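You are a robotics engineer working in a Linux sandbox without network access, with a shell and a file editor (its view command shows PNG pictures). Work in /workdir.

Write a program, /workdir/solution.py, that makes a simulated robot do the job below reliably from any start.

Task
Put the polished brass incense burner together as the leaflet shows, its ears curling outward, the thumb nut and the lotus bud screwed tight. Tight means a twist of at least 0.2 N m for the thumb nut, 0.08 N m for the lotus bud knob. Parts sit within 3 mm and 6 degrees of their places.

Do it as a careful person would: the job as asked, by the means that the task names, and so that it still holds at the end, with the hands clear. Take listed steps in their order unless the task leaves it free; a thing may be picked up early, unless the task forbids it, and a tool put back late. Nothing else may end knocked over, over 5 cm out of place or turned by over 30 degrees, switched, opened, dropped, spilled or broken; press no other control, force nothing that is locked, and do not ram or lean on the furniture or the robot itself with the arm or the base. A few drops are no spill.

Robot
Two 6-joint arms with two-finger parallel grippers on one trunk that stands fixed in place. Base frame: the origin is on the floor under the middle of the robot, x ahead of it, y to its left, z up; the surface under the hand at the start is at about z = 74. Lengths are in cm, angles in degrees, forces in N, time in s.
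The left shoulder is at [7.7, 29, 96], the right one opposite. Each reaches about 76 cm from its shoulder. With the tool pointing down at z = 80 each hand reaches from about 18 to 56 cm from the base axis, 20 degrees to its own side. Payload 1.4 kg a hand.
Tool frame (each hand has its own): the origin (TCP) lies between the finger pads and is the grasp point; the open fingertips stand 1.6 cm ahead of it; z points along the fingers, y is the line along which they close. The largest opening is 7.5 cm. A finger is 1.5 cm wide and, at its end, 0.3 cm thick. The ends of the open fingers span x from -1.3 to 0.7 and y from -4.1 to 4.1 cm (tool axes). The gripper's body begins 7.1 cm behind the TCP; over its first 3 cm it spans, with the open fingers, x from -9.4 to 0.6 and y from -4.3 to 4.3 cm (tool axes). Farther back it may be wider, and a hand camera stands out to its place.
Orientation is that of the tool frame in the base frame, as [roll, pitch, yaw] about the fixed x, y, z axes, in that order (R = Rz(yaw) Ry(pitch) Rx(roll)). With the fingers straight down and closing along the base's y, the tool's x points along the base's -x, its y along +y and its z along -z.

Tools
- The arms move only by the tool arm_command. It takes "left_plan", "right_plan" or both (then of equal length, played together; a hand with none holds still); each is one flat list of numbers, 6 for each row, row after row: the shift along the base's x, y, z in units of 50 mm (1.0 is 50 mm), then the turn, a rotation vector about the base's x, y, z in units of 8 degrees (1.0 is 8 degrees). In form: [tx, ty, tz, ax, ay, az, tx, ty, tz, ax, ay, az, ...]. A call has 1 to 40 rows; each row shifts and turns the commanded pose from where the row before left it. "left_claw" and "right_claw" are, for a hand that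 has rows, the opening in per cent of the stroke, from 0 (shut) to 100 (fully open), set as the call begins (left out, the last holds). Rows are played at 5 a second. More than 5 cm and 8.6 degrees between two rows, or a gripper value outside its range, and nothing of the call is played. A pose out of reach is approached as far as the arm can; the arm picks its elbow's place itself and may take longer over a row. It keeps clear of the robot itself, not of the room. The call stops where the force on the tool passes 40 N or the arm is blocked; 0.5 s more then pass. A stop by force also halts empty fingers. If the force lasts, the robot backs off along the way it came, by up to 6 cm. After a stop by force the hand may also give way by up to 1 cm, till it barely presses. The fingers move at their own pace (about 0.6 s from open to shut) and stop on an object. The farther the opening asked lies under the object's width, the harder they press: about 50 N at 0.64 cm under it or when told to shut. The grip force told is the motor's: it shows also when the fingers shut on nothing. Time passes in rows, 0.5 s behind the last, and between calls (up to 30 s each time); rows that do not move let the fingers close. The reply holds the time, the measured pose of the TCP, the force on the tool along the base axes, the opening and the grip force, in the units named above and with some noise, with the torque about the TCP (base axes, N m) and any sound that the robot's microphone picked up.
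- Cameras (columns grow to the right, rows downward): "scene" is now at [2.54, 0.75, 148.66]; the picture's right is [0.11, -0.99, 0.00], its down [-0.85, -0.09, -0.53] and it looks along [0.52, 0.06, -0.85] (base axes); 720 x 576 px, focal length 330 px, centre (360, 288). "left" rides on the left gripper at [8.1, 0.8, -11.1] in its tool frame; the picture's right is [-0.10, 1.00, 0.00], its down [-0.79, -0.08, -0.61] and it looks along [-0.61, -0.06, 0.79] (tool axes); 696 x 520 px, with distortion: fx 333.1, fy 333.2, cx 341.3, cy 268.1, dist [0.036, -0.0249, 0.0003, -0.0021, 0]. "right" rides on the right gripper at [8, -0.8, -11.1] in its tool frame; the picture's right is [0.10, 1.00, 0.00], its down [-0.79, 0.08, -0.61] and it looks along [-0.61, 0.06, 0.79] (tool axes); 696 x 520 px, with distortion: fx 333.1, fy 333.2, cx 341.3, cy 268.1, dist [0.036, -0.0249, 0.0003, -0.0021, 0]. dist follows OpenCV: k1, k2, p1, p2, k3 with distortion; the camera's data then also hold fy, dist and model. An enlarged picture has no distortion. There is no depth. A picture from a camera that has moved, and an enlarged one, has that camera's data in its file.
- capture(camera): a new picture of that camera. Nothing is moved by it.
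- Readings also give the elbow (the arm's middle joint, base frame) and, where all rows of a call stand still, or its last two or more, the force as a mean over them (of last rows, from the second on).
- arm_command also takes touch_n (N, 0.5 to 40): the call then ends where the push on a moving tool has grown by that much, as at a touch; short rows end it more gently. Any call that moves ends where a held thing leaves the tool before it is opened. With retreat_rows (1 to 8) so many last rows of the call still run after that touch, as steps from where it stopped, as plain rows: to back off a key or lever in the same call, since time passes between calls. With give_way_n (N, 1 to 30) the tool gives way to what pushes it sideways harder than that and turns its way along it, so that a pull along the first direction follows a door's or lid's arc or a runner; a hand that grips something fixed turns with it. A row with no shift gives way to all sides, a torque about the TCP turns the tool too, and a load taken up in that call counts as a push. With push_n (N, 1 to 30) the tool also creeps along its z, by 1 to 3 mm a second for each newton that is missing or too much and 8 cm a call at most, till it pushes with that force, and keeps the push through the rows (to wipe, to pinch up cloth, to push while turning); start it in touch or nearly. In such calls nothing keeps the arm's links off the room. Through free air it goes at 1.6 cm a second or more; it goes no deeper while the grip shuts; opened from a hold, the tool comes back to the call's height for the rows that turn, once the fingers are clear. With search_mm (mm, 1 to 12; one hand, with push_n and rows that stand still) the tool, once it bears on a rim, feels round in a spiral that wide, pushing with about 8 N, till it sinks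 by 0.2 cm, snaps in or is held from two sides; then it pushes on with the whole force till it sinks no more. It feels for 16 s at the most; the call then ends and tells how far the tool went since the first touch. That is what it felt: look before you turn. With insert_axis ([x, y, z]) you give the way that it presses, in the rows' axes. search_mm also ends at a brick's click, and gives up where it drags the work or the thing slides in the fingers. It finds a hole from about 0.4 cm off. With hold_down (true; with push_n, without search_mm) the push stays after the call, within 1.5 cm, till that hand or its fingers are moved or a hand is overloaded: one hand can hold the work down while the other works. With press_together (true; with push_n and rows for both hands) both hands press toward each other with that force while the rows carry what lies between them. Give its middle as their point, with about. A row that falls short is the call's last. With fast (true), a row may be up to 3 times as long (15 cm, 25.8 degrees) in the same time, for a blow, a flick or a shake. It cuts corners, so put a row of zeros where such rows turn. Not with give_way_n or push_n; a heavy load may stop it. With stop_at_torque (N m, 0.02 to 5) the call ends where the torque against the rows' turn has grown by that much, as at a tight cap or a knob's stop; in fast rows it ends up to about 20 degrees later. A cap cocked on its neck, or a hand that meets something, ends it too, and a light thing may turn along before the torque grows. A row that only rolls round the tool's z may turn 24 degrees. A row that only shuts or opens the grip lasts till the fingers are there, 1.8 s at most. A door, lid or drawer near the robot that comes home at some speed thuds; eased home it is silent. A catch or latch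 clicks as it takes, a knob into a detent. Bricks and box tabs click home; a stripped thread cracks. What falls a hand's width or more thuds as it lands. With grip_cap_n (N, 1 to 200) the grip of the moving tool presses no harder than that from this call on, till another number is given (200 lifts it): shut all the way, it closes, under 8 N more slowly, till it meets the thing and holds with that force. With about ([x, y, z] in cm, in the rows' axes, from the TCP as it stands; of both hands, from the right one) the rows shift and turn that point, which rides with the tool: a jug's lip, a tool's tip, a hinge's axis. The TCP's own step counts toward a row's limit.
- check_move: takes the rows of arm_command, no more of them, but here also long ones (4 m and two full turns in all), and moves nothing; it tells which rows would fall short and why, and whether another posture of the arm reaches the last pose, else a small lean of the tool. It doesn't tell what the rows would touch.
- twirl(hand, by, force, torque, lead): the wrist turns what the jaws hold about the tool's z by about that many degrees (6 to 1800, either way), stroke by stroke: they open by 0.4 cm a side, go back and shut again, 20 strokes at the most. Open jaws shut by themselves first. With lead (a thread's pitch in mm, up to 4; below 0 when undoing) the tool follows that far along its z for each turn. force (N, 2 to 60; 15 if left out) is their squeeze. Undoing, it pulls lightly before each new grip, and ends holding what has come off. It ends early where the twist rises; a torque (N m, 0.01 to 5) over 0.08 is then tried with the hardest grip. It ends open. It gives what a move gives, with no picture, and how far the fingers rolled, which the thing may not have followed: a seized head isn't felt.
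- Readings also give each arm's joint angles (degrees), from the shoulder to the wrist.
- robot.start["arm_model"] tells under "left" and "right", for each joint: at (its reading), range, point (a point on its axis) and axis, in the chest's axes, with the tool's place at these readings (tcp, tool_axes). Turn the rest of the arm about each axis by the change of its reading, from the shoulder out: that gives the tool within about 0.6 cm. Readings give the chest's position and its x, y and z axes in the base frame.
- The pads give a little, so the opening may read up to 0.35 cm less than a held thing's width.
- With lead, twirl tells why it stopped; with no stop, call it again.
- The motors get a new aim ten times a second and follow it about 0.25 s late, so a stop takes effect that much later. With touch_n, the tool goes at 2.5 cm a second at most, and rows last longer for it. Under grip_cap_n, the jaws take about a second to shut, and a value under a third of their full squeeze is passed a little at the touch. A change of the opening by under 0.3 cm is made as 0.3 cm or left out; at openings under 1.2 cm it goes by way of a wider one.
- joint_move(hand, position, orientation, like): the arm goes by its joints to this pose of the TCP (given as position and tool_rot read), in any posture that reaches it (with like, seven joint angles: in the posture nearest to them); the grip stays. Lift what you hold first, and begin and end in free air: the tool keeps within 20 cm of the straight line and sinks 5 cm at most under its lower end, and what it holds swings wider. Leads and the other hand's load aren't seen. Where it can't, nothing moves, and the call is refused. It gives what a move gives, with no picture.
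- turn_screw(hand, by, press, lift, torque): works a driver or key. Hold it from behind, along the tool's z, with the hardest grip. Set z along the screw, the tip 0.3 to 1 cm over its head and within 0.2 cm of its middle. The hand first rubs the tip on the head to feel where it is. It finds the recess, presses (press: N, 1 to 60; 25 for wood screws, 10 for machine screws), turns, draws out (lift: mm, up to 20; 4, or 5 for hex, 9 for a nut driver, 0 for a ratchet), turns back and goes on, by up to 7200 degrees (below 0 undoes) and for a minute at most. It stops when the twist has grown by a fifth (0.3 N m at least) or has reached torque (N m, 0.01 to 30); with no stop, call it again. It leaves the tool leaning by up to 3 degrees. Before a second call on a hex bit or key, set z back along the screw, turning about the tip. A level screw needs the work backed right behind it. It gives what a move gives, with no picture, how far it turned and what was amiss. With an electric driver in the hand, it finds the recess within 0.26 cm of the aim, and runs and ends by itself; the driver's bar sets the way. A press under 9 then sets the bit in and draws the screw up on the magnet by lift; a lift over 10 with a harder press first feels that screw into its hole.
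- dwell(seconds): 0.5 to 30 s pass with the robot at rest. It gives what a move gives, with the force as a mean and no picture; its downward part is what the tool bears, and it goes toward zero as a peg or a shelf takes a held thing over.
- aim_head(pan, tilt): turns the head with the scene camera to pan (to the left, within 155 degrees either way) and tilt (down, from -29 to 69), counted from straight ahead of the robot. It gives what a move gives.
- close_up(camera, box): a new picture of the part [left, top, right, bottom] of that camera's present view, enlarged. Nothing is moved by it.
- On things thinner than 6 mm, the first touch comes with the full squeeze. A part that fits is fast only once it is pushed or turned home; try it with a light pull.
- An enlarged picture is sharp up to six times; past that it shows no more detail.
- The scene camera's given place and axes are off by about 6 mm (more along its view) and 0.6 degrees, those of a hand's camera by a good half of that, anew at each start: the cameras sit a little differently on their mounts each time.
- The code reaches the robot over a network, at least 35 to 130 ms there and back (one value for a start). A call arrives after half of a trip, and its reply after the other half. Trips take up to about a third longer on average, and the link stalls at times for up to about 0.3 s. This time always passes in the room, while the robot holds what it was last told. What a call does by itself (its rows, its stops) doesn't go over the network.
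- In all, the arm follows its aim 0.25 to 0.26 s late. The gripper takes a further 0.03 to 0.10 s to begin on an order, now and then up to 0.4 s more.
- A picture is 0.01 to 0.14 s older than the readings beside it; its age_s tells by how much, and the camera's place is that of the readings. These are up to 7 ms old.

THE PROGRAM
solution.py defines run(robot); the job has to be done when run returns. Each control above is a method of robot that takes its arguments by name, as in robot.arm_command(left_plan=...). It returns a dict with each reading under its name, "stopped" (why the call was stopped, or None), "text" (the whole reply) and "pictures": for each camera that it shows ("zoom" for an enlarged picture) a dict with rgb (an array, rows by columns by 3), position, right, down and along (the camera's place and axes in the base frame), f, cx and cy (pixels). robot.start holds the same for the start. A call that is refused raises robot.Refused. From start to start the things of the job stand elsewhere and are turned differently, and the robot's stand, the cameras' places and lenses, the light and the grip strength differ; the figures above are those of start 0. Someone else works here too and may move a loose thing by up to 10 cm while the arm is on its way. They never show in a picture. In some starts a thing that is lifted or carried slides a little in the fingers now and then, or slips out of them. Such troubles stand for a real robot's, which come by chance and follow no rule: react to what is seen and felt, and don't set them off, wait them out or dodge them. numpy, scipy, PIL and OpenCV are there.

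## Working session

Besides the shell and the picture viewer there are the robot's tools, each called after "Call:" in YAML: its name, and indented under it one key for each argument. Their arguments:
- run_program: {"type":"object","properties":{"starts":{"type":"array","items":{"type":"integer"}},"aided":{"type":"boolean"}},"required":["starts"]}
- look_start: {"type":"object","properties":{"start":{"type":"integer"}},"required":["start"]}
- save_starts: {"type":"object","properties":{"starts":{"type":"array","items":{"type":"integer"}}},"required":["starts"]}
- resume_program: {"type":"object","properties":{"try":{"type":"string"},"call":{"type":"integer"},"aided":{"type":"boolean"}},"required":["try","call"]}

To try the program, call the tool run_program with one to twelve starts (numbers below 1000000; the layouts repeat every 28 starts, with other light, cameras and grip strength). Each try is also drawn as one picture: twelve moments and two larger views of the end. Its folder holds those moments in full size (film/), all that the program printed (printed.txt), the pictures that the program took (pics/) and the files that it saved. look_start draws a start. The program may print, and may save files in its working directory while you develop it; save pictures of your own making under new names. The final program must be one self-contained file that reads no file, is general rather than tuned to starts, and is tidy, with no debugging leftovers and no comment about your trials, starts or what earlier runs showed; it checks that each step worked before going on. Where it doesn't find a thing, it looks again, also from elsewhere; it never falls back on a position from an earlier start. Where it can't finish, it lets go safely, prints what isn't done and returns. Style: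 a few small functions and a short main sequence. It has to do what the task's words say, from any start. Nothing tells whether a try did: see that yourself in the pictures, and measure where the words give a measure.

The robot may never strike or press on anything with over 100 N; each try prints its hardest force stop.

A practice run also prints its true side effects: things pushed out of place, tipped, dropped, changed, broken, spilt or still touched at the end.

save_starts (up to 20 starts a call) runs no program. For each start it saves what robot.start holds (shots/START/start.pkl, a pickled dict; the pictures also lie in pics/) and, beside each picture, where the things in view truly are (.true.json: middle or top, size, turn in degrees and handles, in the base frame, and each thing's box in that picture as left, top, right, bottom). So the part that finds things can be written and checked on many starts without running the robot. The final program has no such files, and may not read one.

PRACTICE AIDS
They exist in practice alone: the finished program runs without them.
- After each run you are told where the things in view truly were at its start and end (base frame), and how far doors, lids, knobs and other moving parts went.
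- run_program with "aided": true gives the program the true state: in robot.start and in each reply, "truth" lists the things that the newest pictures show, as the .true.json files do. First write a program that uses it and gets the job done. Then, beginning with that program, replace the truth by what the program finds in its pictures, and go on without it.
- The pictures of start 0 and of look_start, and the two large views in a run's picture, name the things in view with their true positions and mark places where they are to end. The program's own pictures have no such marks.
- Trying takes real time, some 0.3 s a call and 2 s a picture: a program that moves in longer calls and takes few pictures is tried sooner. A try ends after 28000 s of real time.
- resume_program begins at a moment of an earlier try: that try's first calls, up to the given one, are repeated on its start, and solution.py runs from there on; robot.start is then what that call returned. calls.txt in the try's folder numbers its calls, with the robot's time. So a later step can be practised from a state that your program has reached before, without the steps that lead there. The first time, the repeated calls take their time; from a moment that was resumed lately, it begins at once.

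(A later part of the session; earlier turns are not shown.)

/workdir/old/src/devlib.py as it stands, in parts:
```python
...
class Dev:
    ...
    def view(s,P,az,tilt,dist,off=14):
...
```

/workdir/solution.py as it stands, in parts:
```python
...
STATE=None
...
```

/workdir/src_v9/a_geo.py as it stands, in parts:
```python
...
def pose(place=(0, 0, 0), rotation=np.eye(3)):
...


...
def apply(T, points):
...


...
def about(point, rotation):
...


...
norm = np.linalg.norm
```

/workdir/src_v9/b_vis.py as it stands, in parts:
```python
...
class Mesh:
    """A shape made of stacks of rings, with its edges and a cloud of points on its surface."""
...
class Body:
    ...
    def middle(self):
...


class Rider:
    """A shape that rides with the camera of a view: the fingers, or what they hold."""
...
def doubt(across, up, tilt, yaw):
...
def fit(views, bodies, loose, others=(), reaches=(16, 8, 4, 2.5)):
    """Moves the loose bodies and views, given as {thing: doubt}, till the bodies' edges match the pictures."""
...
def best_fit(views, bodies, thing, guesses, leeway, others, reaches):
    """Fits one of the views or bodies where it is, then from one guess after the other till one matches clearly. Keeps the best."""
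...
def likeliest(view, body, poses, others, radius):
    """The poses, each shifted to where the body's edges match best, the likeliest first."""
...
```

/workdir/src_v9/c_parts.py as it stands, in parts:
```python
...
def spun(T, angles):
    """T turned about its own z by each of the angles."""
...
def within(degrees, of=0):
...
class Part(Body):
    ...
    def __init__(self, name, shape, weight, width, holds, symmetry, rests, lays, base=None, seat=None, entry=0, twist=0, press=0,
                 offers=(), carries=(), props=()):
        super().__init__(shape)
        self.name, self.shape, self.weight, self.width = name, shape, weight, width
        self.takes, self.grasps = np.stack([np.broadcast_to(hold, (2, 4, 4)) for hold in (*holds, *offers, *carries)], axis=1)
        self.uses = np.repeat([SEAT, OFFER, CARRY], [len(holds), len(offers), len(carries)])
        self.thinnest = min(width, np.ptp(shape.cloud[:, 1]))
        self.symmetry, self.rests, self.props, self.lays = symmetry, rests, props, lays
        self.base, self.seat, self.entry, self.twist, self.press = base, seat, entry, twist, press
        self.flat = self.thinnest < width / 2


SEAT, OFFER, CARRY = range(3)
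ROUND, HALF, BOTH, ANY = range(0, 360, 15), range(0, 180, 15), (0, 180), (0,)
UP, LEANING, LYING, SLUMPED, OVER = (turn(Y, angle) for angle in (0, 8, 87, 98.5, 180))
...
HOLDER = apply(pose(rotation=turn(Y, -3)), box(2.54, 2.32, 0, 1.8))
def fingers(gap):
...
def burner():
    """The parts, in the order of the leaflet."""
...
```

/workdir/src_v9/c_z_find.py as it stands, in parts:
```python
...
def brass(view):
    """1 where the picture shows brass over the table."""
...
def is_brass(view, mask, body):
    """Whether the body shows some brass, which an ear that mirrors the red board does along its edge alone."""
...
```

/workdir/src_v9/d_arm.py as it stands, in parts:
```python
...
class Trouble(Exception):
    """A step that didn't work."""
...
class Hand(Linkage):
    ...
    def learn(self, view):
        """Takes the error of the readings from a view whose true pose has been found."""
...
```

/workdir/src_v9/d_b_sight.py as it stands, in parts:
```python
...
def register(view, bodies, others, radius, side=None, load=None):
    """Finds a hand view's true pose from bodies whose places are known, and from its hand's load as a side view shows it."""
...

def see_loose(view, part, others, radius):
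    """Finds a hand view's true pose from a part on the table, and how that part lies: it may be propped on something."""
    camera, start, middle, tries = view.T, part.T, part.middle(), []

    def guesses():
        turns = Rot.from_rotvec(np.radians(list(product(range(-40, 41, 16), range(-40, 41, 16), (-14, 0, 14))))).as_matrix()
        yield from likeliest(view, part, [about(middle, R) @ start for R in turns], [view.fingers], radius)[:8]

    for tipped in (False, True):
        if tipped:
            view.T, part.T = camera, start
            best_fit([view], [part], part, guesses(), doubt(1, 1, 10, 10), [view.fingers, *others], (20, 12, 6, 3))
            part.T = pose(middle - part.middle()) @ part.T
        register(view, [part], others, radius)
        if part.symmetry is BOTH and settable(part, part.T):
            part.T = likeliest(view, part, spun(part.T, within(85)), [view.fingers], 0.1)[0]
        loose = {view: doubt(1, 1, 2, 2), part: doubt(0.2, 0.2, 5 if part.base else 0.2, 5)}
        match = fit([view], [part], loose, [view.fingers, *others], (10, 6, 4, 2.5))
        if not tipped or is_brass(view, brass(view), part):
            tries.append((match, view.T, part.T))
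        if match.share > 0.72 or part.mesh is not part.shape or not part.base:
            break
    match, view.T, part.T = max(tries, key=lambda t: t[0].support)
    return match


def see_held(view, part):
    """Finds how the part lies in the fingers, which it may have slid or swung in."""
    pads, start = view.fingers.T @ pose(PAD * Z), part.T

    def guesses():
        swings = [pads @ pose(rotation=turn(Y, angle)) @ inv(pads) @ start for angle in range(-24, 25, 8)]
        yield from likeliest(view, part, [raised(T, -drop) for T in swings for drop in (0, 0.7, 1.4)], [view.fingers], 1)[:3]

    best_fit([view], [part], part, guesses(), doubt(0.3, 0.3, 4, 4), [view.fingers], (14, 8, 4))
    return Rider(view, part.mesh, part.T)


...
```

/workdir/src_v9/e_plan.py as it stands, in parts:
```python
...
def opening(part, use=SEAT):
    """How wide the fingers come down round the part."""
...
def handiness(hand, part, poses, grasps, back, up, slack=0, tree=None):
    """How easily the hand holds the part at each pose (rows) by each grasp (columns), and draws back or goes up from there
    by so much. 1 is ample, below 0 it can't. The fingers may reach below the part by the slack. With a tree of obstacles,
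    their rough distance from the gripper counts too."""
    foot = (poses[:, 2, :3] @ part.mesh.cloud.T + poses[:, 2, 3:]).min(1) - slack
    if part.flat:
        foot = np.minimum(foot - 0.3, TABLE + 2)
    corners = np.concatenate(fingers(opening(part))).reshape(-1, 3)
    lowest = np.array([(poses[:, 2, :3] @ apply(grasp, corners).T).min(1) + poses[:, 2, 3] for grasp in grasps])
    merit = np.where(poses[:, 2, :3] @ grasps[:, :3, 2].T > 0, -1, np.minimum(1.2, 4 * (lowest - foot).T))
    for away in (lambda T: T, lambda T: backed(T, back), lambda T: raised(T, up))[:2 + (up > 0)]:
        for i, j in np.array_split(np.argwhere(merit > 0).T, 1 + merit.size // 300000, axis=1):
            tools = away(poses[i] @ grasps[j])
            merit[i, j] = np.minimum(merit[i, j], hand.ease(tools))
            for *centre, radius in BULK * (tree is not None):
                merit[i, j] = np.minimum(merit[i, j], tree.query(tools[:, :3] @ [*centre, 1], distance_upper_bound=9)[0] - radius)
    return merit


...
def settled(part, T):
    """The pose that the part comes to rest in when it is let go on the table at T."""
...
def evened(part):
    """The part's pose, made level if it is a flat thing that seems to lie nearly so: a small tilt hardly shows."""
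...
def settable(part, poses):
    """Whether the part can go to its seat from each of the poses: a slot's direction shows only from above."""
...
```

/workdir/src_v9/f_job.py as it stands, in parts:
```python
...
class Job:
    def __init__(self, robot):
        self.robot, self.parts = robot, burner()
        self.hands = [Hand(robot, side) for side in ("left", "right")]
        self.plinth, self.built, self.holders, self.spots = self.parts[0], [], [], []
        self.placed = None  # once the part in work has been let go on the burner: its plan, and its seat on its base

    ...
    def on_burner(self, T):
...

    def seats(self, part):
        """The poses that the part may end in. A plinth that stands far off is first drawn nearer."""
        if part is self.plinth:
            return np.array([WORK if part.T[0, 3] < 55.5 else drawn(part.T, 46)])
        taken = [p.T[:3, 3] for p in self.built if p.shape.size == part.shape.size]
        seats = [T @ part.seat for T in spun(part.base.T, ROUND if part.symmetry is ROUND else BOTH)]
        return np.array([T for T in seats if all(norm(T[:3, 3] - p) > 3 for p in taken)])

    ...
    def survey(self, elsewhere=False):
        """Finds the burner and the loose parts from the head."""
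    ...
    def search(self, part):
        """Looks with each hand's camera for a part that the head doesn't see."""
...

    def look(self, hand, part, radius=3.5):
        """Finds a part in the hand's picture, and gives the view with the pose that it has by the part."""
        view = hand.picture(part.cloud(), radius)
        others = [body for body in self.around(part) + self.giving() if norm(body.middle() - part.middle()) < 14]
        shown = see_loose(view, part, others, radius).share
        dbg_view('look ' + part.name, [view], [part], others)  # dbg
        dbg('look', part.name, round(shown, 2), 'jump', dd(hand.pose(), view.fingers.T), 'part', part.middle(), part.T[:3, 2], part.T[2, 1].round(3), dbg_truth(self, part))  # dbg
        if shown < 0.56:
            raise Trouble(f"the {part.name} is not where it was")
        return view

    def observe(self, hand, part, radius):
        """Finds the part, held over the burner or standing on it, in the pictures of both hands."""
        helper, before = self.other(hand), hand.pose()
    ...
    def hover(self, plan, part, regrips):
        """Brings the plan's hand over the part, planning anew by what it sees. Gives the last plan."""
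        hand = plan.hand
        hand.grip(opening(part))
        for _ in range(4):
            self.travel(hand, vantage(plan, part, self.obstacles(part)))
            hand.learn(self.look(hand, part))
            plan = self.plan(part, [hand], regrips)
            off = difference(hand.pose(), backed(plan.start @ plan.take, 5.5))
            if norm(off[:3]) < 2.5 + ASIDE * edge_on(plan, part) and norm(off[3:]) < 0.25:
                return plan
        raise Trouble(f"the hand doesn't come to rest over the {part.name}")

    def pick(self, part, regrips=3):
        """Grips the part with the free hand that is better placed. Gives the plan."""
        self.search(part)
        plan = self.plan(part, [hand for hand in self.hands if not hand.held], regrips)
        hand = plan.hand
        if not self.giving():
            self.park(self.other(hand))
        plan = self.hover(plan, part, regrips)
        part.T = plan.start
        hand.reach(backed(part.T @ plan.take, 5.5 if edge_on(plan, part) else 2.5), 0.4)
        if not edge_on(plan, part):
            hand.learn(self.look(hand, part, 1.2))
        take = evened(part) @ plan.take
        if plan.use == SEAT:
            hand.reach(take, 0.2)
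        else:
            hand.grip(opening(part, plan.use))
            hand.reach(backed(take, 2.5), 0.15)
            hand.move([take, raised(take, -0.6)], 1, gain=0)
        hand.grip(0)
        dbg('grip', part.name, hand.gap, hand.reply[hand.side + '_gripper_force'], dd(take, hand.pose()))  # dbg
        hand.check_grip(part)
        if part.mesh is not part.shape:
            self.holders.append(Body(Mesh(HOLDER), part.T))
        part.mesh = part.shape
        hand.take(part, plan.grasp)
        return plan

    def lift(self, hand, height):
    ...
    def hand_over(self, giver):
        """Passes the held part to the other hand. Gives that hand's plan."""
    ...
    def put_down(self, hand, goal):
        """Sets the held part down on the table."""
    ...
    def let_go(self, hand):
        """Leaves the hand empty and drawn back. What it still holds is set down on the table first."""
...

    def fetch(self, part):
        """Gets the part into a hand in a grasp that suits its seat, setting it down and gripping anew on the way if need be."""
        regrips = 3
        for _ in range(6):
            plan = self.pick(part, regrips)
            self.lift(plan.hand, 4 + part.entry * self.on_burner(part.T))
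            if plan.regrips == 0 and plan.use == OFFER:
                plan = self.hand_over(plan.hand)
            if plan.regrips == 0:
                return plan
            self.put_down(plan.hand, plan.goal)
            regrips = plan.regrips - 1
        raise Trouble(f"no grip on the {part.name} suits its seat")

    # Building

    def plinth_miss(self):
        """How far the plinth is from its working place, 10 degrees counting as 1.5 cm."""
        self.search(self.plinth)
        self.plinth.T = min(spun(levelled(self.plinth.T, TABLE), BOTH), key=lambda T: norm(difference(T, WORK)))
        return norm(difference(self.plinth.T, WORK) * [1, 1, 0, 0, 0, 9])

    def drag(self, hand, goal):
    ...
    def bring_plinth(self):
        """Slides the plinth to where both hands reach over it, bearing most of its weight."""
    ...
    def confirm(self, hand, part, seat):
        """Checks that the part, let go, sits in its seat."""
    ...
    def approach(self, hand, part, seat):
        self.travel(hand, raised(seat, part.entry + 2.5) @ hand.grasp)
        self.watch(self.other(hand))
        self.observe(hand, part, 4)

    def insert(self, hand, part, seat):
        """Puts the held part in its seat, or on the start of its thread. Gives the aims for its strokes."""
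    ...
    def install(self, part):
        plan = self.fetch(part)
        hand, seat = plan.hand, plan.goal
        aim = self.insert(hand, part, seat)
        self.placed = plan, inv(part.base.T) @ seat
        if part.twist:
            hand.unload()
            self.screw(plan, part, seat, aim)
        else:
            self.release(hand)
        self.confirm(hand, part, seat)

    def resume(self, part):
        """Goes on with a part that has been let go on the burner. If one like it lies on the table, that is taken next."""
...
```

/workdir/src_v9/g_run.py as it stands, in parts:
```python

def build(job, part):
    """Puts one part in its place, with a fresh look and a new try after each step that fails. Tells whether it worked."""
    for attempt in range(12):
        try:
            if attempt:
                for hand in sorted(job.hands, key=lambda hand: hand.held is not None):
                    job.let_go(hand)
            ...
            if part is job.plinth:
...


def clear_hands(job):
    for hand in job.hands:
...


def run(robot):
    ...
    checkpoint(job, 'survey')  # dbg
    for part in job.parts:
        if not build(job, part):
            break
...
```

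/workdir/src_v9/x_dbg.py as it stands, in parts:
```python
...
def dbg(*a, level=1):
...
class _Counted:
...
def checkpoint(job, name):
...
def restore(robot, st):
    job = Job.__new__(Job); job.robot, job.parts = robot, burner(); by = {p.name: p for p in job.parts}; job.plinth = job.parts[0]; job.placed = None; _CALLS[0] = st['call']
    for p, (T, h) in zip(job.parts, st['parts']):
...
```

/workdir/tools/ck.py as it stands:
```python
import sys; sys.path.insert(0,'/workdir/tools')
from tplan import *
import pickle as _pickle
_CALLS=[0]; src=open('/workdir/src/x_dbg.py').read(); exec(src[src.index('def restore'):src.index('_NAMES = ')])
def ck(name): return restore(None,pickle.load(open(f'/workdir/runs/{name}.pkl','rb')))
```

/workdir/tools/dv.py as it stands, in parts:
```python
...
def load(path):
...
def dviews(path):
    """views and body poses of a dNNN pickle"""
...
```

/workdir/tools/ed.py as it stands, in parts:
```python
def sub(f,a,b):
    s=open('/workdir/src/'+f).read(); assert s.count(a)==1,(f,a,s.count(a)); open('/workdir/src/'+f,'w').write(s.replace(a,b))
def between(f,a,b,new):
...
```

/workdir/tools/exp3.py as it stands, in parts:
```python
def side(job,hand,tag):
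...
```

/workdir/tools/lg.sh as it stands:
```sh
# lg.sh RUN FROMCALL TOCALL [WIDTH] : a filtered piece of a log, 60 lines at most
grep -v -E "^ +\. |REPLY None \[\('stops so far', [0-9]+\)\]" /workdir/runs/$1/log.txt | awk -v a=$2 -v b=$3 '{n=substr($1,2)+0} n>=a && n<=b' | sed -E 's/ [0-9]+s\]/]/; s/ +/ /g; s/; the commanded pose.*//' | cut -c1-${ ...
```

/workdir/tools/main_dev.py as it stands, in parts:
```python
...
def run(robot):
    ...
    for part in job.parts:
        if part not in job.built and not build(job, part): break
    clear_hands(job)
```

```bash
cd /workdir; sh tools/lg.sh 048_start32 96 112 230 | head -20; cat > tools/t32.py <<'E'
import sys; sys.path.insert(0,'/workdir/tools')
from dv import *
for run in sorted(glob.glob('/workdir/runs/04[78]_start*')+glob.glob('/workdir/runs/037_start*')):
    out=[]
    for f in sorted(glob.glob(run+'/d*_survey.pkl'))[:2]:
        d=pickle.load(open(f,'rb')); b=dict(d['bodies']); B=b.get('lotus bud'); N=b.get('thumb nut')
        if B is not None: out.append((apply(B,[0,0,2])[:2].round(1).tolist(),round(float(B[2,2]),1)))
    print(run[-11:],out,'nut',None if N is None else N[:2,3].round())
E
python3 tools/t32.py; ls runs/048_start32/*look_thumb*.jpg
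```

```text
[98] observe [0.77 0.74] [0.75 0.75] jump [ 0.23 -0.09 0.03 -0.07 0.61 0.09] slid 
[98] confirm [ 0.05 0.08 -0.15 1.05 0.89 0.1 ] 
[98] CHECKPOINT bowl call 98
[98] plan thumb nut 0.65 right 0 use 0 [ 20 52 60 69 -1 -99] [ 54 15 101 66 0 -92] [28. -8. 82.] [0. 0. 1.]
[102] look thumb nut 0.87 jump [-0.3 0.39 0.33 0.25 -0.5 6.05] part [ 50.97 -18.52 75.93] [-0. -0.01 1. ] 0.013 
[102] plan thumb nut 0.6 right 0 use 0 [ 19 54 57 71 -1 -94] [ 52 15 102 65 0 -102] [28. -8. 82.] [0. 0. 1.]
[104] look thumb nut 0.91 jump [ 0.01 0.17 -0.02 -0.3 -0.26 0.24] part [ 50.97 -18.52 75.93] [-0. -0.01 1. ] -0.011 
[106] grip thumb nut 2.63 54.4 [ 0.02 -0.04 -0.05 -0.09 -0.01 0.15]
[107] REPLY None [('heard', 'thud, thud')]
[107] lift 2.63 [-0.02 -0.26 -0.11 0.08 -0.02 -0.01]
[112] observe [0.87 0.81] [0.84 0.87] jump [-0.42 0.75 0.01 -1.58 -0.87 -5.59] slid [-0.09 0. 0.04 -0.63 -0.14 0.74]
037_start14 [([51.2, -27.5], 0.0), ([51.2, -27.5], 0.0)] nut [ 54. -22.]
037_start15 [([43.4, -10.1], 0.0), ([43.3, -10.1], 0.0)] nut [ 51. -13.]
037_start16 [([43.1, -11.8], 1.0), ([43.1, -11.8], 1.0)] nut [ 52. -12.]
037_start17 [([44.3, -22.8], 1.0), ([44.3, -22.8], 1.0)] nut [ 53. -20.]
037_start18 [([45.2, -27.6], 1.0), ([45.1, -27.6], 1.0)] nut [ 52. -25.]
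037_start19 [([42.1, -20.3], 0.0), ([42.1, -20.3], -0.0)] nut [ 47. -20.]
037_start20 [([42.8, -18.8], 0.0), ([42.7, -18.8], -0.0)] nut [ 49. -17.]
037_start21 [([38.6, -23.8], 0.0), ([38.6, -23.8], -0.0)] nut [ 50. -23.]
047_start22 [([46.4, -21.3], 0.0), ([46.4, -21.3], 0.0)] nut [ 51. -23.]
047_start23 [([44.0, -17.7], 1.0), ([44.0, -17.7], 1.0)] nut [ 50. -18.]
047_start24 [([39.9, -23.3], -0.6), ([39.9, -23.3], -0.6)] nut [ 47. -24.]
047_start25 [([47.9, -32.7], -0.0), ([47.9, -32.7], -0.0)] nut [ 53. -28.]
047_start26 [([53.8, -10.0], 0.0), ([53.8, -10.0], 0.0)] nut [ 46. -25.]
047_start27 [([46.6, -21.8], -0.0), ([46.5, -21.8], -0.0)] nut [ 54. -21.]
047_start44 [([44.4, -13.1], 1.0), ([44.4, -13.1], 1.0)] nut [ 54. -13.]
047_start49 [([38.8, -24.2], -0.6), ([38.8, -24.3], -0.6)] nut [ 51. -23.]
048_start28 [([59.7, -32.1], 0.0), ([59.7, -32.1], -0.0)] nut [ 52. -23.]
048_start29 [([43.0, -15.3], 0.0), ([43.0, -15.3], 0.0)] nut [ 52. -19.]
048_start30 [([44.4, -20.4], -0.0), ([44.4, -20.4], -0.0)] nut [ 45. -31.]
048_start31 [([43.7, -10.8], 0.0), ([43.7, -10.8], -0.0)] nut [ 52. -15.]
048_start32 [([42.3, -19.5], -0.0), ([42.2, -19.5], -0.0)] nut [ 51. -18.]
048_start33 [([45.8, -21.0], -0.0), ([45.8, -21.0], -0.0)] nut [ 54. -20.]
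048_start35 [([49.2, -16.0], 0.0), ([49.2, -16.0], 0.0)] nut [ 55. -17.]
048_start38 [([45.0, -20.4], 0.0), ([45.0, -20.4], 0.1)] nut [ 53. -20.]
048_start40 [([41.9, -17.5], -0.0), ([41.9, -17.4], -0.0)] nut [ 50. -15.]
048_start44 [([44.4, -13.1], 1.0), ([44.4, -13.1], 1.0)] nut [ 54. -13.]
runs/048_start32/d017_look_thumb_nut.jpg
runs/048_start32/d018_look_thumb_nut.jpg
```

```bash
cd /workdir; cat > tools/tflip.py <<'E'
import sys; sys.path.insert(0,'/workdir/tools')
from dv import *
builtins.dbg=lambda *a,level=1: None
P={p.name:p for p in burner()}
name=sys.argv[1]
runs=sorted(glob.glob('/workdir/runs/048_start*')+glob.glob('/workdir/runs/037_start*')+glob.glob('/workdir/runs/047_start*'))
for run in runs[int(sys.argv[2])::int(sys.argv[3])]:
    for f in sorted(glob.glob(run+f'/d*_look_{name}.pkl'))[:3]:
        (v,),b=dviews(f[:-4]); part=P[name.replace('_',' ')]; T0=b[part.name]; V0=v.T; v.fingers=Rider(v,v.fingers.mesh,v.fingers.T); res=[]; t=time.time()
        for T in (T0,T0@about(part.shape.middle,OVER)):
            part.T,v.T=T,V0
            register(v,[part],[],3.5)
            m=fit([v],[part],{v: doubt(1, 1, 2, 2), part: doubt(0.2, 0.2, 5, 5)},[v.fingers],(10,6,4,2.5))
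            res.append((round(float(m.share),2),round(float(m.support)),round(float(norm((v.T-V0)[:3,3])),1)))
        print(run[-11:],os.path.basename(f)[:4],'up',round(float(T0[2,2]),1),'dist',round(float(norm(V0[:3,3]-part.middle())),1),res,'FLIP'*(res[1][1]>res[0][1]),round(time.time()-t,1),flush=True)
E
export OMP_NUM_THREADS=1; (timeout 500 python3 tools/tflip.py thumb_nut 0 2 > v/f0.txt &  timeout 500 python3 tools/tflip.py thumb_nut 1 2 > v/f1.txt; wait); sort v/f0.txt v/f1.txt | head -70
```

```text
037_start14 d020 up 1.0 dist 20.0 [(0.9, 124, 0.0), (0.46, 19, 3.0)]  0.9
037_start14 d021 up 1.0 dist 17.3 [(0.87, 88, 4.5), (0.51, 30, 4.0)]  1.3
037_start14 d023 up 1.0 dist 19.1 [(0.86, 119, 0.0), (0.53, 42, 2.0)]  0.9
037_start15 d017 up 1.0 dist 19.5 [(0.91, 114, 0.1), (0.58, 59, 1.5)]  0.8
037_start15 d018 up 1.0 dist 17.0 [(0.92, 116, 0.0), (0.57, 58, 1.4)]  0.9
037_start16 d021 up 1.0 dist 20.4 [(0.83, 106, 0.1), (0.42, 7, 1.0)]  0.9
037_start16 d022 up 1.0 dist 17.2 [(0.82, 104, 0.0), (0.5, 31, 2.1)]  0.9
037_start16 d023 up 1.0 dist 19.9 [(0.9, 127, 0.0), (0.49, 29, 2.1)]  0.9
037_start17 d017 up 1.0 dist 19.7 [(0.81, 102, 0.0), (0.5, 32, 2.9)]  0.6
037_start17 d018 up 1.0 dist 17.0 [(0.79, 98, 0.0), (0.34, -19, 0.7)]  1.1
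037_start17 d019 up 1.0 dist 19.9 [(0.85, 114, 0.0), (0.47, 24, 3.3)]  0.7
037_start18 d020 up 1.0 dist 19.6 [(0.93, 117, 0.0), (0.55, 52, 1.5)]  0.7
037_start18 d021 up 1.0 dist 17.1 [(0.9, 116, 0.0), (0.54, 49, 1.7)]  0.6
037_start19 d018 up 1.0 dist 20.2 [(0.89, 107, 0.0), (0.55, 51, 1.5)]  0.5
037_start19 d019 up 1.0 dist 17.7 [(0.88, 112, 0.1), (0.54, 48, 1.6)]  0.9
037_start20 d020 up 1.0 dist 20.3 [(0.94, 118, 0.0), (0.59, 64, 1.8)]  0.7
037_start20 d021 up 1.0 dist 17.6 [(0.93, 123, 0.0), (0.55, 53, 1.5)]  0.7
037_start21 d017 up 1.0 dist 20.1 [(0.87, 104, 0.0), (0.55, 51, 1.4)]  0.9
037_start21 d018 up 1.0 dist 17.7 [(0.88, 110, 0.0), (0.55, 49, 1.7)]  0.9
047_start22 d024 up 1.0 dist 21.1 [(0.91, 132, 0.0), (0.47, 21, 4.5)]  0.8
047_start23 d017 up 1.0 dist 19.5 [(0.91, 126, 0.0), (0.55, 54, 1.7)]  0.9
047_start24 d022 up 1.0 dist 21.5 [(0.89, 117, 0.0), (0.49, 25, 3.4)]  0.8
047_start25 d021 up 1.0 dist 21.3 [(0.9, 116, 0.0), (0.51, 41, 1.9)]  0.9
047_start26 d017 up 1.0 dist 20.4 [(0.86, 111, 0.1), (0.58, 62, 2.0)]  0.9
047_start27 d018 up 1.0 dist 20.5 [(0.92, 120, 0.1), (0.54, 49, 1.7)]  0.9
047_start49 d018 up 1.0 dist 20.8 [(0.92, 124, 0.0), (0.52, 41, 1.9)]  0.9
048_start28 d017 up 1.0 dist 20.8 [(0.93, 111, 0.0), (0.54, 46, 1.3)]  0.8
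048_start28 d018 up 1.0 dist 17.2 [(0.95, 124, 0.0), (0.58, 60, 1.4)]  0.8
048_start29 d017 up 1.0 dist 20.6 [(0.88, 104, 0.0), (0.56, 52, 1.4)]  0.9
048_start29 d018 up 1.0 dist 17.9 [(0.9, 114, 0.0), (0.53, 43, 1.7)]  0.8
048_start30 d020 up 1.0 dist 20.7 [(0.92, 109, 0.0), (0.79, 129, 1.4)] FLIP 0.2
048_start30 d021 up 1.0 dist 19.4 [(0.83, 96, 0.0), (0.8, 135, 1.8)] FLIP 0.6
048_start30 d022 up 1.0 dist 16.6 [(0.82, 97, 0.0), (0.77, 125, 1.4)] FLIP 0.7
048_start31 d017 up 1.0 dist 20.2 [(0.83, 94, 0.0), (0.56, 55, 1.7)]  0.9
048_start31 d018 up 1.0 dist 17.2 [(0.87, 108, 0.0), (0.54, 46, 1.9)]  0.9
048_start32 d017 up 1.0 dist 20.6 [(0.87, 104, 0.0), (0.59, 66, 1.6)]  0.9
048_start32 d018 up 1.0 dist 17.8 [(0.91, 118, 0.0), (0.56, 54, 2.0)]  0.9
048_start33 d017 up 1.0 dist 18.3 [(0.83, 114, 0.0), (0.5, 35, 3.4)]  0.8
048_start33 d018 up 1.0 dist 16.3 [(0.75, 89, 0.1), (0.39, -3, 4.1)]  0.9
048_start33 d019 up 1.0 dist 18.9 [(0.85, 115, 0.0), (0.46, 22, 1.8)]  0.9
048_start38 d017 up 1.0 dist 18.7 [(0.82, 96, 0.0), (0.56, 59, 2.0)]  0.9
048_start38 d018 up 1.0 dist 19.5 [(0.82, 93, 0.0), (0.56, 53, 1.8)]  0.9
048_start38 d019 up 1.0 dist 16.8 [(0.86, 106, 0.1), (0.55, 51, 1.4)]  0.9
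048_start40 d019 up 1.0 dist 18.0 [(0.9, 112, 0.0), (0.57, 58, 1.5)]  0.9
048_start40 d020 up 1.0 dist 16.5 [(0.9, 114, 0.0), (0.52, 40, 1.5)]  0.9
048_start44 d019 up 1.0 dist 19.6 [(0.81, 100, 0.0), (0.52, 37, 2.2)]  0.8
048_start44 d020 up 1.0 dist 16.6 [(0.77, 93, 0.0), (0.6, 56, 3.3)]  0.9
048_start44 d021 up 1.0 dist 19.6 [(0.88, 117, 0.2), (0.47, 22, 2.5)]  0.6
```

```bash
cd /workdir; export OMP_NUM_THREADS=1; (timeout 550 python3 tools/tflip.py stem 0 1 > v/f0.txt &  timeout 550 python3 tools/tflip.py lotus_bud 0 1 > v/f1.txt; wait); for f in v/f0.txt v/f1.txt; do python3 - $f <<'E'
import sys,re
L=[]
for l in open(sys.argv[1]):
    m=eval(re.search(r'\[.*\]',l).group(0)); L.append((m[0][1]-m[1][1],l.strip()))
print(len(L)); [print(x[1]) for x in sorted(L)[:7]]
E
done
```

```text
57
048_start40 d005 up 1.0 dist 21.0 [(0.18, -39, 0.6), (0.16, -18, 0.3)] FLIP 0.8
048_start35 d013 up 0.8 dist 22.9 [(0.45, 13, 4.2), (0.49, 16, 5.5)] FLIP 1.2
048_start35 d009 up 0.8 dist 22.6 [(0.43, 10, 7.6), (0.46, 12, 3.9)] FLIP 1.3
048_start44 d005 up 1.0 dist 20.9 [(0.94, 194, 0.0), (0.84, 134, 5.8)]  0.6
048_start40 d008 up 1.0 dist 18.5 [(0.94, 197, 0.1), (0.8, 122, 5.1)]  0.6
037_start16 d006 up 1.0 dist 19.2 [(0.9, 189, 0.1), (0.74, 106, 5.8)]  0.5
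037_start16 d007 up 1.0 dist 16.6 [(0.9, 188, 0.1), (0.69, 91, 4.7)]  0.4
57
048_start33 d049 up 0.3 dist 17.0 [(0.5, 16, 0.0), (0.52, 26, 8.3)] FLIP 1.3
048_start32 d046 up -0.0 dist 21.0 [(0.16, -47, 0.5), (0.22, -44, 4.2)] FLIP 1.6
047_start22 d053 up 1.0 dist 19.2 [(0.89, 68, 0.1), (0.64, 70, 2.0)] FLIP 0.5
037_start18 d053 up 1.0 dist 19.0 [(0.79, 88, 0.4), (0.61, 67, 2.2)]  0.7
048_start38 d049 up 0.5 dist 15.9 [(0.78, 55, 0.1), (0.52, 32, 0.4)]  0.9
048_start38 d048 up 0.5 dist 18.9 [(0.8, 57, 0.1), (0.52, 33, 1.0)]  0.9
037_start21 d045 up -0.2 dist 20.3 [(0.53, 31, 0.3), (0.36, -9, 0.6)]  1.1
```

```bash
cd /workdir; cat > /tmp/e1.py <<'E'
import sys; sys.path.insert(0,'/workdir/tools')
from ed import *
between('d_b_sight.py','def see_loose','def see_held','''def see_loose(view, part, others, radius):
    """Finds a hand view's true pose from a part on the table, and how that part lies: it may be the other way up, or propped."""
    camera, start, middle = view.T, part.T, part.middle()

    def guesses():
        turns = Rot.from_rotvec(np.radians(list(product(range(-40, 41, 16), range(-40, 41, 16), (-14, 0, 14))))).as_matrix()
        yield from likeliest(view, part, [about(middle, R) @ start for R in turns], [view.fingers], radius)[:8]

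    def fitted(T):
        view.T, part.T = camera, T
        register(view, [part], others, radius)
        if part.symmetry is BOTH and settable(part, part.T):
            part.T = likeliest(view, part, spun(part.T, within(85)), [view.fingers], 0.1)[0]
        loose = {view: doubt(1, 1, 2, 2), part: doubt(0.2, 0.2, 5 if part.base else 0.2, 5)}
        return fit([view], [part], loose, [view.fingers, *others], (10, 6, 4, 2.5)), view.T, part.T

    tries = [fitted(start)]
    if part.reversible:
        flipped = fitted(start @ about(part.shape.middle, OVER))
        tries += [flipped] if flipped[0].share > 0.68 else []
    if max(t[0].share for t in tries) < 0.72 and part.mesh is part.shape and part.base:
        view.T, part.T = camera, start
        best_fit([view], [part], part, guesses(), doubt(1, 1, 10, 10), [view.fingers, *others], (20, 12, 6, 3))
        tipped = fitted(pose(middle - part.middle()) @ part.T)
        tries += [tipped] if is_brass(view, brass(view), part) else []
    match, view.T, part.T = max(tries, key=lambda t: t[0].support)
    return match


''')
sub('c_parts.py',"        self.flat = self.thinnest < width / 2\n","        self.flat, self.reversible = self.thinnest < width / 2, any(rest[1] is OVER for rest in rests)\n")
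sub('e_plan.py',"    corners = np.concatenate(fingers(opening(part))).reshape(-1, 3)\n","    corners = np.concatenate(fingers(opening(part))).reshape(-1, 3) * [1.08, 1, 1]  # with room for the heels to dip\n")
f='f_job.py'
sub(f,"        self.placed = None  # once","        self.troubled, self.radius = False, 3.5  # whether the last step failed; how far off a first look seeks a part\n        self.placed = None  # once")
sub(f,'''    def seats(self, part):''','''    def final(self, part):
        """The part's pose in the burner, whether it is there yet or not."""
        return part.T if part in self.built else self.final(part.base) @ part.seat

    def seats(self, part):''')
sub(f,"spun(part.base.T, ROUND if","spun(self.final(part.base), ROUND if")
sub(f,"def look(self, hand, part, radius=3.5):","def look(self, hand, part, radius):")
sub(f,'''            raise Trouble(f"the {part.name} is not where it was")
''','''            raise Trouble(f"the {part.name} is not where it was")
        if norm((view.fingers.T - hand.read)[:2, 3]) > 3.5:  # more than the readings are ever off: the part has been moved
            shift = pose((hand.pose() - view.fingers.T)[:3, 3] * [1, 1, 0])
            view.T, part.T = shift @ view.T, shift @ part.T
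''')
sub(f,"hand.learn(self.look(hand, part))","hand.learn(self.look(hand, part, self.radius))")
sub(f,'''        take = evened(part) @ plan.take
''','''        if part.T[:3, 2] @ plan.start[:3, 2] < 0.85:
            raise Trouble(f"the {part.name} lies otherwise than it seemed to")
        take = evened(part) @ plan.take
''')
sub(f,"self.observe(hand, part, 4)","self.observe(hand, part, self.radius + 0.5)")
between(f,"    def fetch(self, part):","    # Building",'''    def take_up(self, part, regrips):
        """Lifts the part and, if it needs another grip, sets it down where it can get that. Gives the plan."""
        plan = self.pick(part, regrips)
        self.lift(plan.hand, 4 + part.entry * self.on_burner(part.T))
        if plan.regrips:
            self.put_down(plan.hand, plan.goal)
        return plan

    def fetch(self, part):
        """Gets the part into a hand in a grasp that suits its seat. Gives the plan."""
        regrips = 3
        for _ in range(6):
            plan = self.take_up(part, regrips)
            if not plan.regrips:
                return self.hand_over(plan.hand) if plan.use == OFFER else plan
            regrips = plan.regrips - 1
        raise Trouble(f"no grip on the {part.name} suits its seat")

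    def stand_up(self, part):
        """Sets a part that lies on its foot, so that it can't roll off the table while others are taken from beside it."""
        for regrips in (2, 1, 1):
            if part.T is not None and abs(part.T[2, 2]) < 0.3:
                self.take_up(part, regrips)

    def recover(self, attempt):
        """Empties the hands and finds everything anew. Each third time it looks from elsewhere, and farther round."""
        for hand in sorted(self.hands, key=lambda hand: hand.held is not None):
            self.let_go(hand)
        self.survey(elsewhere=attempt % 3 == 2)
        self.radius = 6 if attempt % 3 == 2 else 3.5

''')
sub(f,'''        self.confirm(hand, part, seat)

    def resume(''','''        self.confirm(hand, part, seat)

    def resume(''')
s=open('/workdir/src/'+f).read()
s+='''
    def add(self, part):
        if part is self.plinth:
            self.bring_plinth()
        elif self.placed:
            self.resume(part)
        else:
            self.install(part)
        self.built.append(part)
        checkpoint(self, part.name.replace(' ', '_'))  # dbg
'''
open('/workdir/src/'+f,'w').write(s)
between('g_run.py','def build','def clear_hands','''def persist(job, step, part, attempts=12):
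    """Does a step, with a fresh look and a new try each time that it fails. Tells whether it worked."""
    job.radius = 3.5
    for attempt in range(attempts):
        try:
            if job.troubled:
                job.recover(attempt)
            step(part)
            job.troubled = False
            return True
        except Trouble as trouble:
            job.troubled = True
            print(f"Trying again: {trouble}.")
            dbg('TROUBLE', trouble)  # dbg
    return False


def build(job, *parts):
    return all(persist(job, job.add, part) for part in parts)


''')
between('g_run.py','    for part in job.parts:\n','    clear_hands(job)','''    plinth, stem, bowl, nut, *ears, lid, bud = job.parts
    if build(job, plinth, stem, bowl):
        persist(job, job.stand_up, bud, attempts=3)
        build(job, nut, *ears, lid, bud)
''')
sub('x_dbg.py',"job.placed = None;","job.placed = None; job.troubled, job.radius = False, 3.5;")
sub('x_dbg.py','''        if part not in job.built and not build(job, part): break
''','''        if part.name == 'thumb nut' and part not in job.built: persist(job, job.stand_up, job.parts[-1], 3)
        if part not in job.built and not build(job, part): break
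''')
E
python3 /tmp/e1.py; cat tools/tplan.py; grep -n "build(" tools/*.py | head
```

```text
import sys; sys.path.insert(0,'/workdir/tools')
from dv import *
class R: pass
def mkjob(n,upto):
    r=R(); r.start=pickle.load(open(f'/workdir/shots/{n}/start.pkl','rb')); job=Job(r)
    for p,T in zip(job.parts,pickle.load(open(f'/workdir/cache/parts{n}.pkl','rb'))):
        p.T=T; p.mesh=p.rests[0][0]
    job.spots=[p for p in np.mgrid[26:48:5,-50:51:5,TABLE:TABLE+1].reshape(3,-1).T if (p[0]<37 or p[1]<-38) and -46<p[1]<46]
    job.plinth_miss()
    if upto: job.parts[0].T=WORK; job.built=[job.parts[0]]
    for p in job.parts[1:upto]:
        if p.mesh is not p.shape: job.holders.append(Body(Mesh(HOLDER),p.T))
        p.T=min(job.seats(p),key=lambda T:norm(difference(T,p.T)[3:])); p.mesh=p.shape; job.built.append(p)
    for h in job.hands:
        h.read=job.lookout(h) if upto else aimed([26,44*np.sign(h.base[1]),98],30*np.sign(h.base[1])); h.aim=h.angles(h.read)
    return job
def chain(job,p):
    for _ in range(5):
        t=time.time()
        try: plan=job.plan(p,job.hands)
        except Trouble as e: print('   ',e); return
        if time.time()-t>3: print(f'    {time.time()-t:.1f}s')
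        if plan.regrips==0: return
        p.T=settled(p,plan.goal)
if __name__=='__main__':
  for k in map(int,sys.argv[1].split(',')):
    for n in (map(int,sys.argv[2].split(',')) if len(sys.argv)>2 else range(12)):
        job=mkjob(n,k); p=job.parts[k]; print(n,p.middle().round(),p.T[:3,2].round(1),end=' '); chain(job,p)
tools/exp5.py:8:    build(job,ear)
tools/main_dev.py:7:        if part not in job.built and not build(job, part): breakTraceback (most recent call last):
  File "/tmp/e1.py", line 135, in <module>
    sub('x_dbg.py','''        if part not in job.built and not build(job, part): break
    ~~~^^^^^^^^^^^^^^^^^^^^^^^^^^^^^^^^^^^^^^^^^^^^^^^^^^^^^^^^^^^^^^^^^^^^^^^^^^^^^^^
    ''','''        if part.name == 'thumb nut' and part not in job.built: persist(job, job.stand_up, job.parts[-1], 3)
    ^^^^^^^^^^^^^^^^^^^^^^^^^^^^^^^^^^^^^^^^^^^^^^^^^^^^^^^^^^^^^^^^^^^^^^^^^^^^^^^^^^^^^^^^^^^^^^^^^^^^^^^^^^^^^^^^^^
            if part not in job.built and not build(job, part): break
            ^^^^^^^^^^^^^^^^^^^^^^^^^^^^^^^^^^^^^^^^^^^^^^^^^^^^^^^^
    ''')
    ^^^^
  File "/workdir/tools/ed.py", line 2, in sub
    s=open('/workdir/src/'+f).read(); assert s.count(a)==1,(f,a,s.count(a)); open('/workdir/src/'+f,'w').write(s.replace(a,b))
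                                             ^^^^^^^^^^^^^
AssertionError: ('x_dbg.py', '        if part not in job.built and not build(job, part): break\n', 0)
```

```bash
cd /workdir; cat > tools/main_dev.py <<'E'
_run = run
def run(robot):
    robot = _Counted(robot)
    if not STATE: return _run(robot)
    job = restore(robot, STATE)
    for part in job.parts:
        if part.name == 'thumb nut' and part not in job.built: persist(job, job.stand_up, job.parts[-1], 3)
        if part not in job.built and not build(job, part): break
    clear_hands(job)
E
cat > tools/tbud.py <<'E'
"""early stand-up of the bud, then plans of the other parts, from the bowl checkpoints"""
import sys; sys.path.insert(0,'/workdir/tools')
from ck import *
builtins.dbg=lambda *a,level=1: None
runs=sorted(glob.glob('/workdir/runs/0[34][0-9]_start*/ck_bowl.pkl'))
seen=set()
for f in runs[int(sys.argv[1])::2]:
    job=ck(f[len('/workdir/runs/'):-4]); bud=job.parts[-1]
    if bud.T is None or abs(bud.T[2,2])>0.3: continue
    out=[f[14:25],bud.middle().round()]
    for r in (2,1,1):
        if abs(bud.T[2,2])<0.3:
            try: plan=job.plan(bud,job.hands,r)
            except Trouble as e: out.append(str(e)); break
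            out.append((round(float(plan.merit),2),plan.hand.side[0],plan.regrips,plan.goal[:2,3].round().tolist(),int(round(np.degrees(np.arccos(-(plan.start@plan.take)[2,2])))),int(round(np.degrees(np.arccos(-(plan.goal@plan.grasp)[2,2]))))))
            bud.T=settled(bud,plan.goal); job.spots=[s for s in job.spots if norm(s-bud.middle())>8]
    out.append('|')
    for p in job.parts[3:]:
        try: plan=job.plan(p,job.hands); out.append((round(float(plan.merit),2),plan.regrips))
        except Trouble as e: out.append(str(e)); break
        if p.mesh is not p.shape: job.holders.append(Body(Mesh(HOLDER),p.T))
        p.T=job.seats(p)[0] if plan.regrips else plan.goal; p.mesh=p.shape; job.built.append(p)
    print(*out,flush=True)
E
export OMP_NUM_THREADS=1; (timeout 560 python3 tools/tbud.py 0 > v/f0.txt 2>&1 &  timeout 560 python3 tools/tbud.py 1 > v/f1.txt 2>&1; wait); sort v/f0.txt v/f1.txt | cut -c1-220 | head -40
```

```text
030_start0/ [ 59. -33.  76.] (1.01, 'r', 1, [46.0, -35.0], 45, 37) | (0.65, 0) (1.2, 0) (0.76, 0) (1.2, 0) (1.16, 0)
030_start11 [ 45. -24.  76.] (0.9, 'r', 1, [36.0, -30.0], 43, 42) | (0.65, 0) (0.79, 0) (0.91, 0) (1.2, 0) (0.95, 0)
030_start12 [ 42. -16.  76.] (1.2, 'r', 2, [43.0, -24.0], 4, 8) (1.19, 'r', 1, [31.0, -25.0], 42, 37) | (0.65, 0) (0.48, 0) (1.2, 0) (1.2, 0) (1.2, 0)
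030_start2/ [ 45. -21.  76.] (1.2, 'r', 2, [36.0, -28.0], 6, 2) (1.2, 'r', 1, [41.0, -40.0], 37, 42) | (0.49, 2) (0.79, 0) (1.2, 0) (1.2, 0) (1.2, 0)
030_start4/ [ 41. -19.  76.] (0.99, 'r', 2, [43.0, -24.0], 3, 8) (0.99, 'r', 1, [31.0, -30.0], 42, 37) | (0.65, 0) (0.88, 0) (1.2, 0) (1.2, 0) (0.99, 0)
030_start5/ [ 45. -21.  76.] (0.93, 'r', 1, [36.0, -30.0], 43, 42) | (1.2, 1) (1.01, 0) (1.2, 0) (1.2, 0) (0.93, 0)
030_start7/ [ 46. -15.  76.] (1.2, 'r', 2, [46.0, -23.0], 3, 2) (1.2, 'r', 1, [46.0, -35.0], 37, 42) | (0.65, 0) (0.79, 0) (0.94, 0) (1.2, 0) (1.2, 0)
030_start9/ [ 54. -14.  76.] (0.27, 'r', 2, [48.0, -30.0], 26, 22) (1.02, 'r', 1, [36.0, -35.0], 42, 37) | (0.65, 0) (1.02, 0) (0.76, 0) (1.2, 0) (1.02, 0)
037_start14 [ 51. -27.  76.] (1.11, 'r', 2, [46.0, -38.0], 3, 2) (1.11, 'r', 1, [46.0, -50.0], 37, 42) | (1.2, 1) (0.88, 0) (0.67, 0) (1.2, 0) (1.11, 0)
037_start15 [ 43. -10.  76.] (1.2, 'r', 2, [46.0, -18.0], 10, 7) (0.99, 'r', 1, [41.0, -30.0], 37, 42) | (0.65, 0) (1.2, 0) (0.87, 0) (1.2, 0) (1.2, 0)
037_start19 [ 42. -20.  76.] (0.67, 'l', 1, [41.0, 0.0], 41, 42) | (0.65, 0) (1.2, 0) (0.84, 0) (1.2, 0) (0.87, 0)
037_start20 [ 43. -19.  76.] (1.01, 'r', 2, [48.0, -24.0], 31, 27) (1.01, 'r', 1, [46.0, -35.0], 42, 37) | (0.65, 0) (1.2, 0) (0.96, 0) (1.2, 0) (1.01, 0)
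037_start21 [ 39. -24.  76.] (0.49, 'r', 1, [31.0, -25.0], 42, 42) | (0.65, 0) (0.5, 0) (1.17, 0) (1.2, 0) (0.91, 0)
047_start22 [ 46. -21.  76.] (0.68, 'r', 1, [41.0, -30.0], 37, 42) | (0.65, 0) (0.84, 0) (1.2, 0) (1.2, 0) (1.2, 0)
047_start25 [ 48. -33.  76.] (0.87, 'r', 2, [46.0, -38.0], 4, 8) (0.87, 'r', 1, [46.0, -50.0], 37, 42) | (0.4, 0) (0.91, 0) (0.82, 0) (1.2, 0) (0.87, 0)
047_start26 [ 54. -10.  76.] (0.86, 'r', 2, [46.0, 8.0], 31, 33) (1.2, 'l', 1, [46.0, 0.0], 37, 42) | (0.65, 0) (0.96, 0) (0.49, 0) (1.2, 0) (1.2, 0)
047_start27 [ 47. -22.  76.] (0.9, 'r', 2, [48.0, -30.0], 22, 17) (0.9, 'r', 1, [36.0, -30.0], 42, 37) | (0.65, 0) (0.7, 1) the second ear can't be reached
048_start28 [ 60. -32.  76.] (0.99, 'r', 1, [46.0, -35.0], 40, 42) | (0.65, 0) (1.2, 0) (0.82, 0) (1.2, 0) (1.2, 0)
048_start29 [ 43. -15.  76.] (1.07, 'r', 2, [29.0, -24.0], 3, 3) (1.07, 'r', 1, [46.0, -30.0], 37, 42) | (0.65, 0) (1.2, 0) (0.87, 0) (1.2, 0) (1.07, 0)
048_start30 [ 44. -20.  76.] (1.2, 'r', 2, [36.0, -28.0], 5, 2) (1.2, 'r', 1, [41.0, -40.0], 37, 42) | (0.65, 0) (0.81, 0) (1.2, 0) (1.2, 0) (1.2, 0)
048_start31 [ 44. -11.  76.] (0.76, 'r', 1, [41.0, -20.0], 41, 42) | (0.65, 0) (1.2, 0) (0.82, 0) (1.2, 0) (0.76, 0)
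048_start32 [ 42. -19.  76.] (0.93, 'r', 2, [43.0, -24.0], 3, 8) (0.93, 'r', 1, [31.0, -25.0], 42, 37) | (0.65, 0) (0.81, 0) (1.2, 0) (1.2, 0) (0.93, 0)
048_start33 [ 46. -21.  76.] (0.94, 'r', 1, [41.0, -30.0], 41, 42) | (1.2, 1) (0.64, 0) (1.16, 0) (1.2, 0) (0.94, 0)
048_start38 [ 45. -20.  76.] (1.13, 'r', 1, [41.0, -25.0], 45, 32) | (0.65, 0) (0.73, 0) (1.08, 0) (1.2, 0) (1.14, 0)
048_start40 [ 42. -17.  76.] (1.2, 'r', 2, [43.0, -24.0], 2, 8) (1.18, 'r', 1, [31.0, -25.0], 42, 37) | (0.65, 0) (1.2, 0) (1.02, 0) (1.2, 0) (1.2, 0)
```

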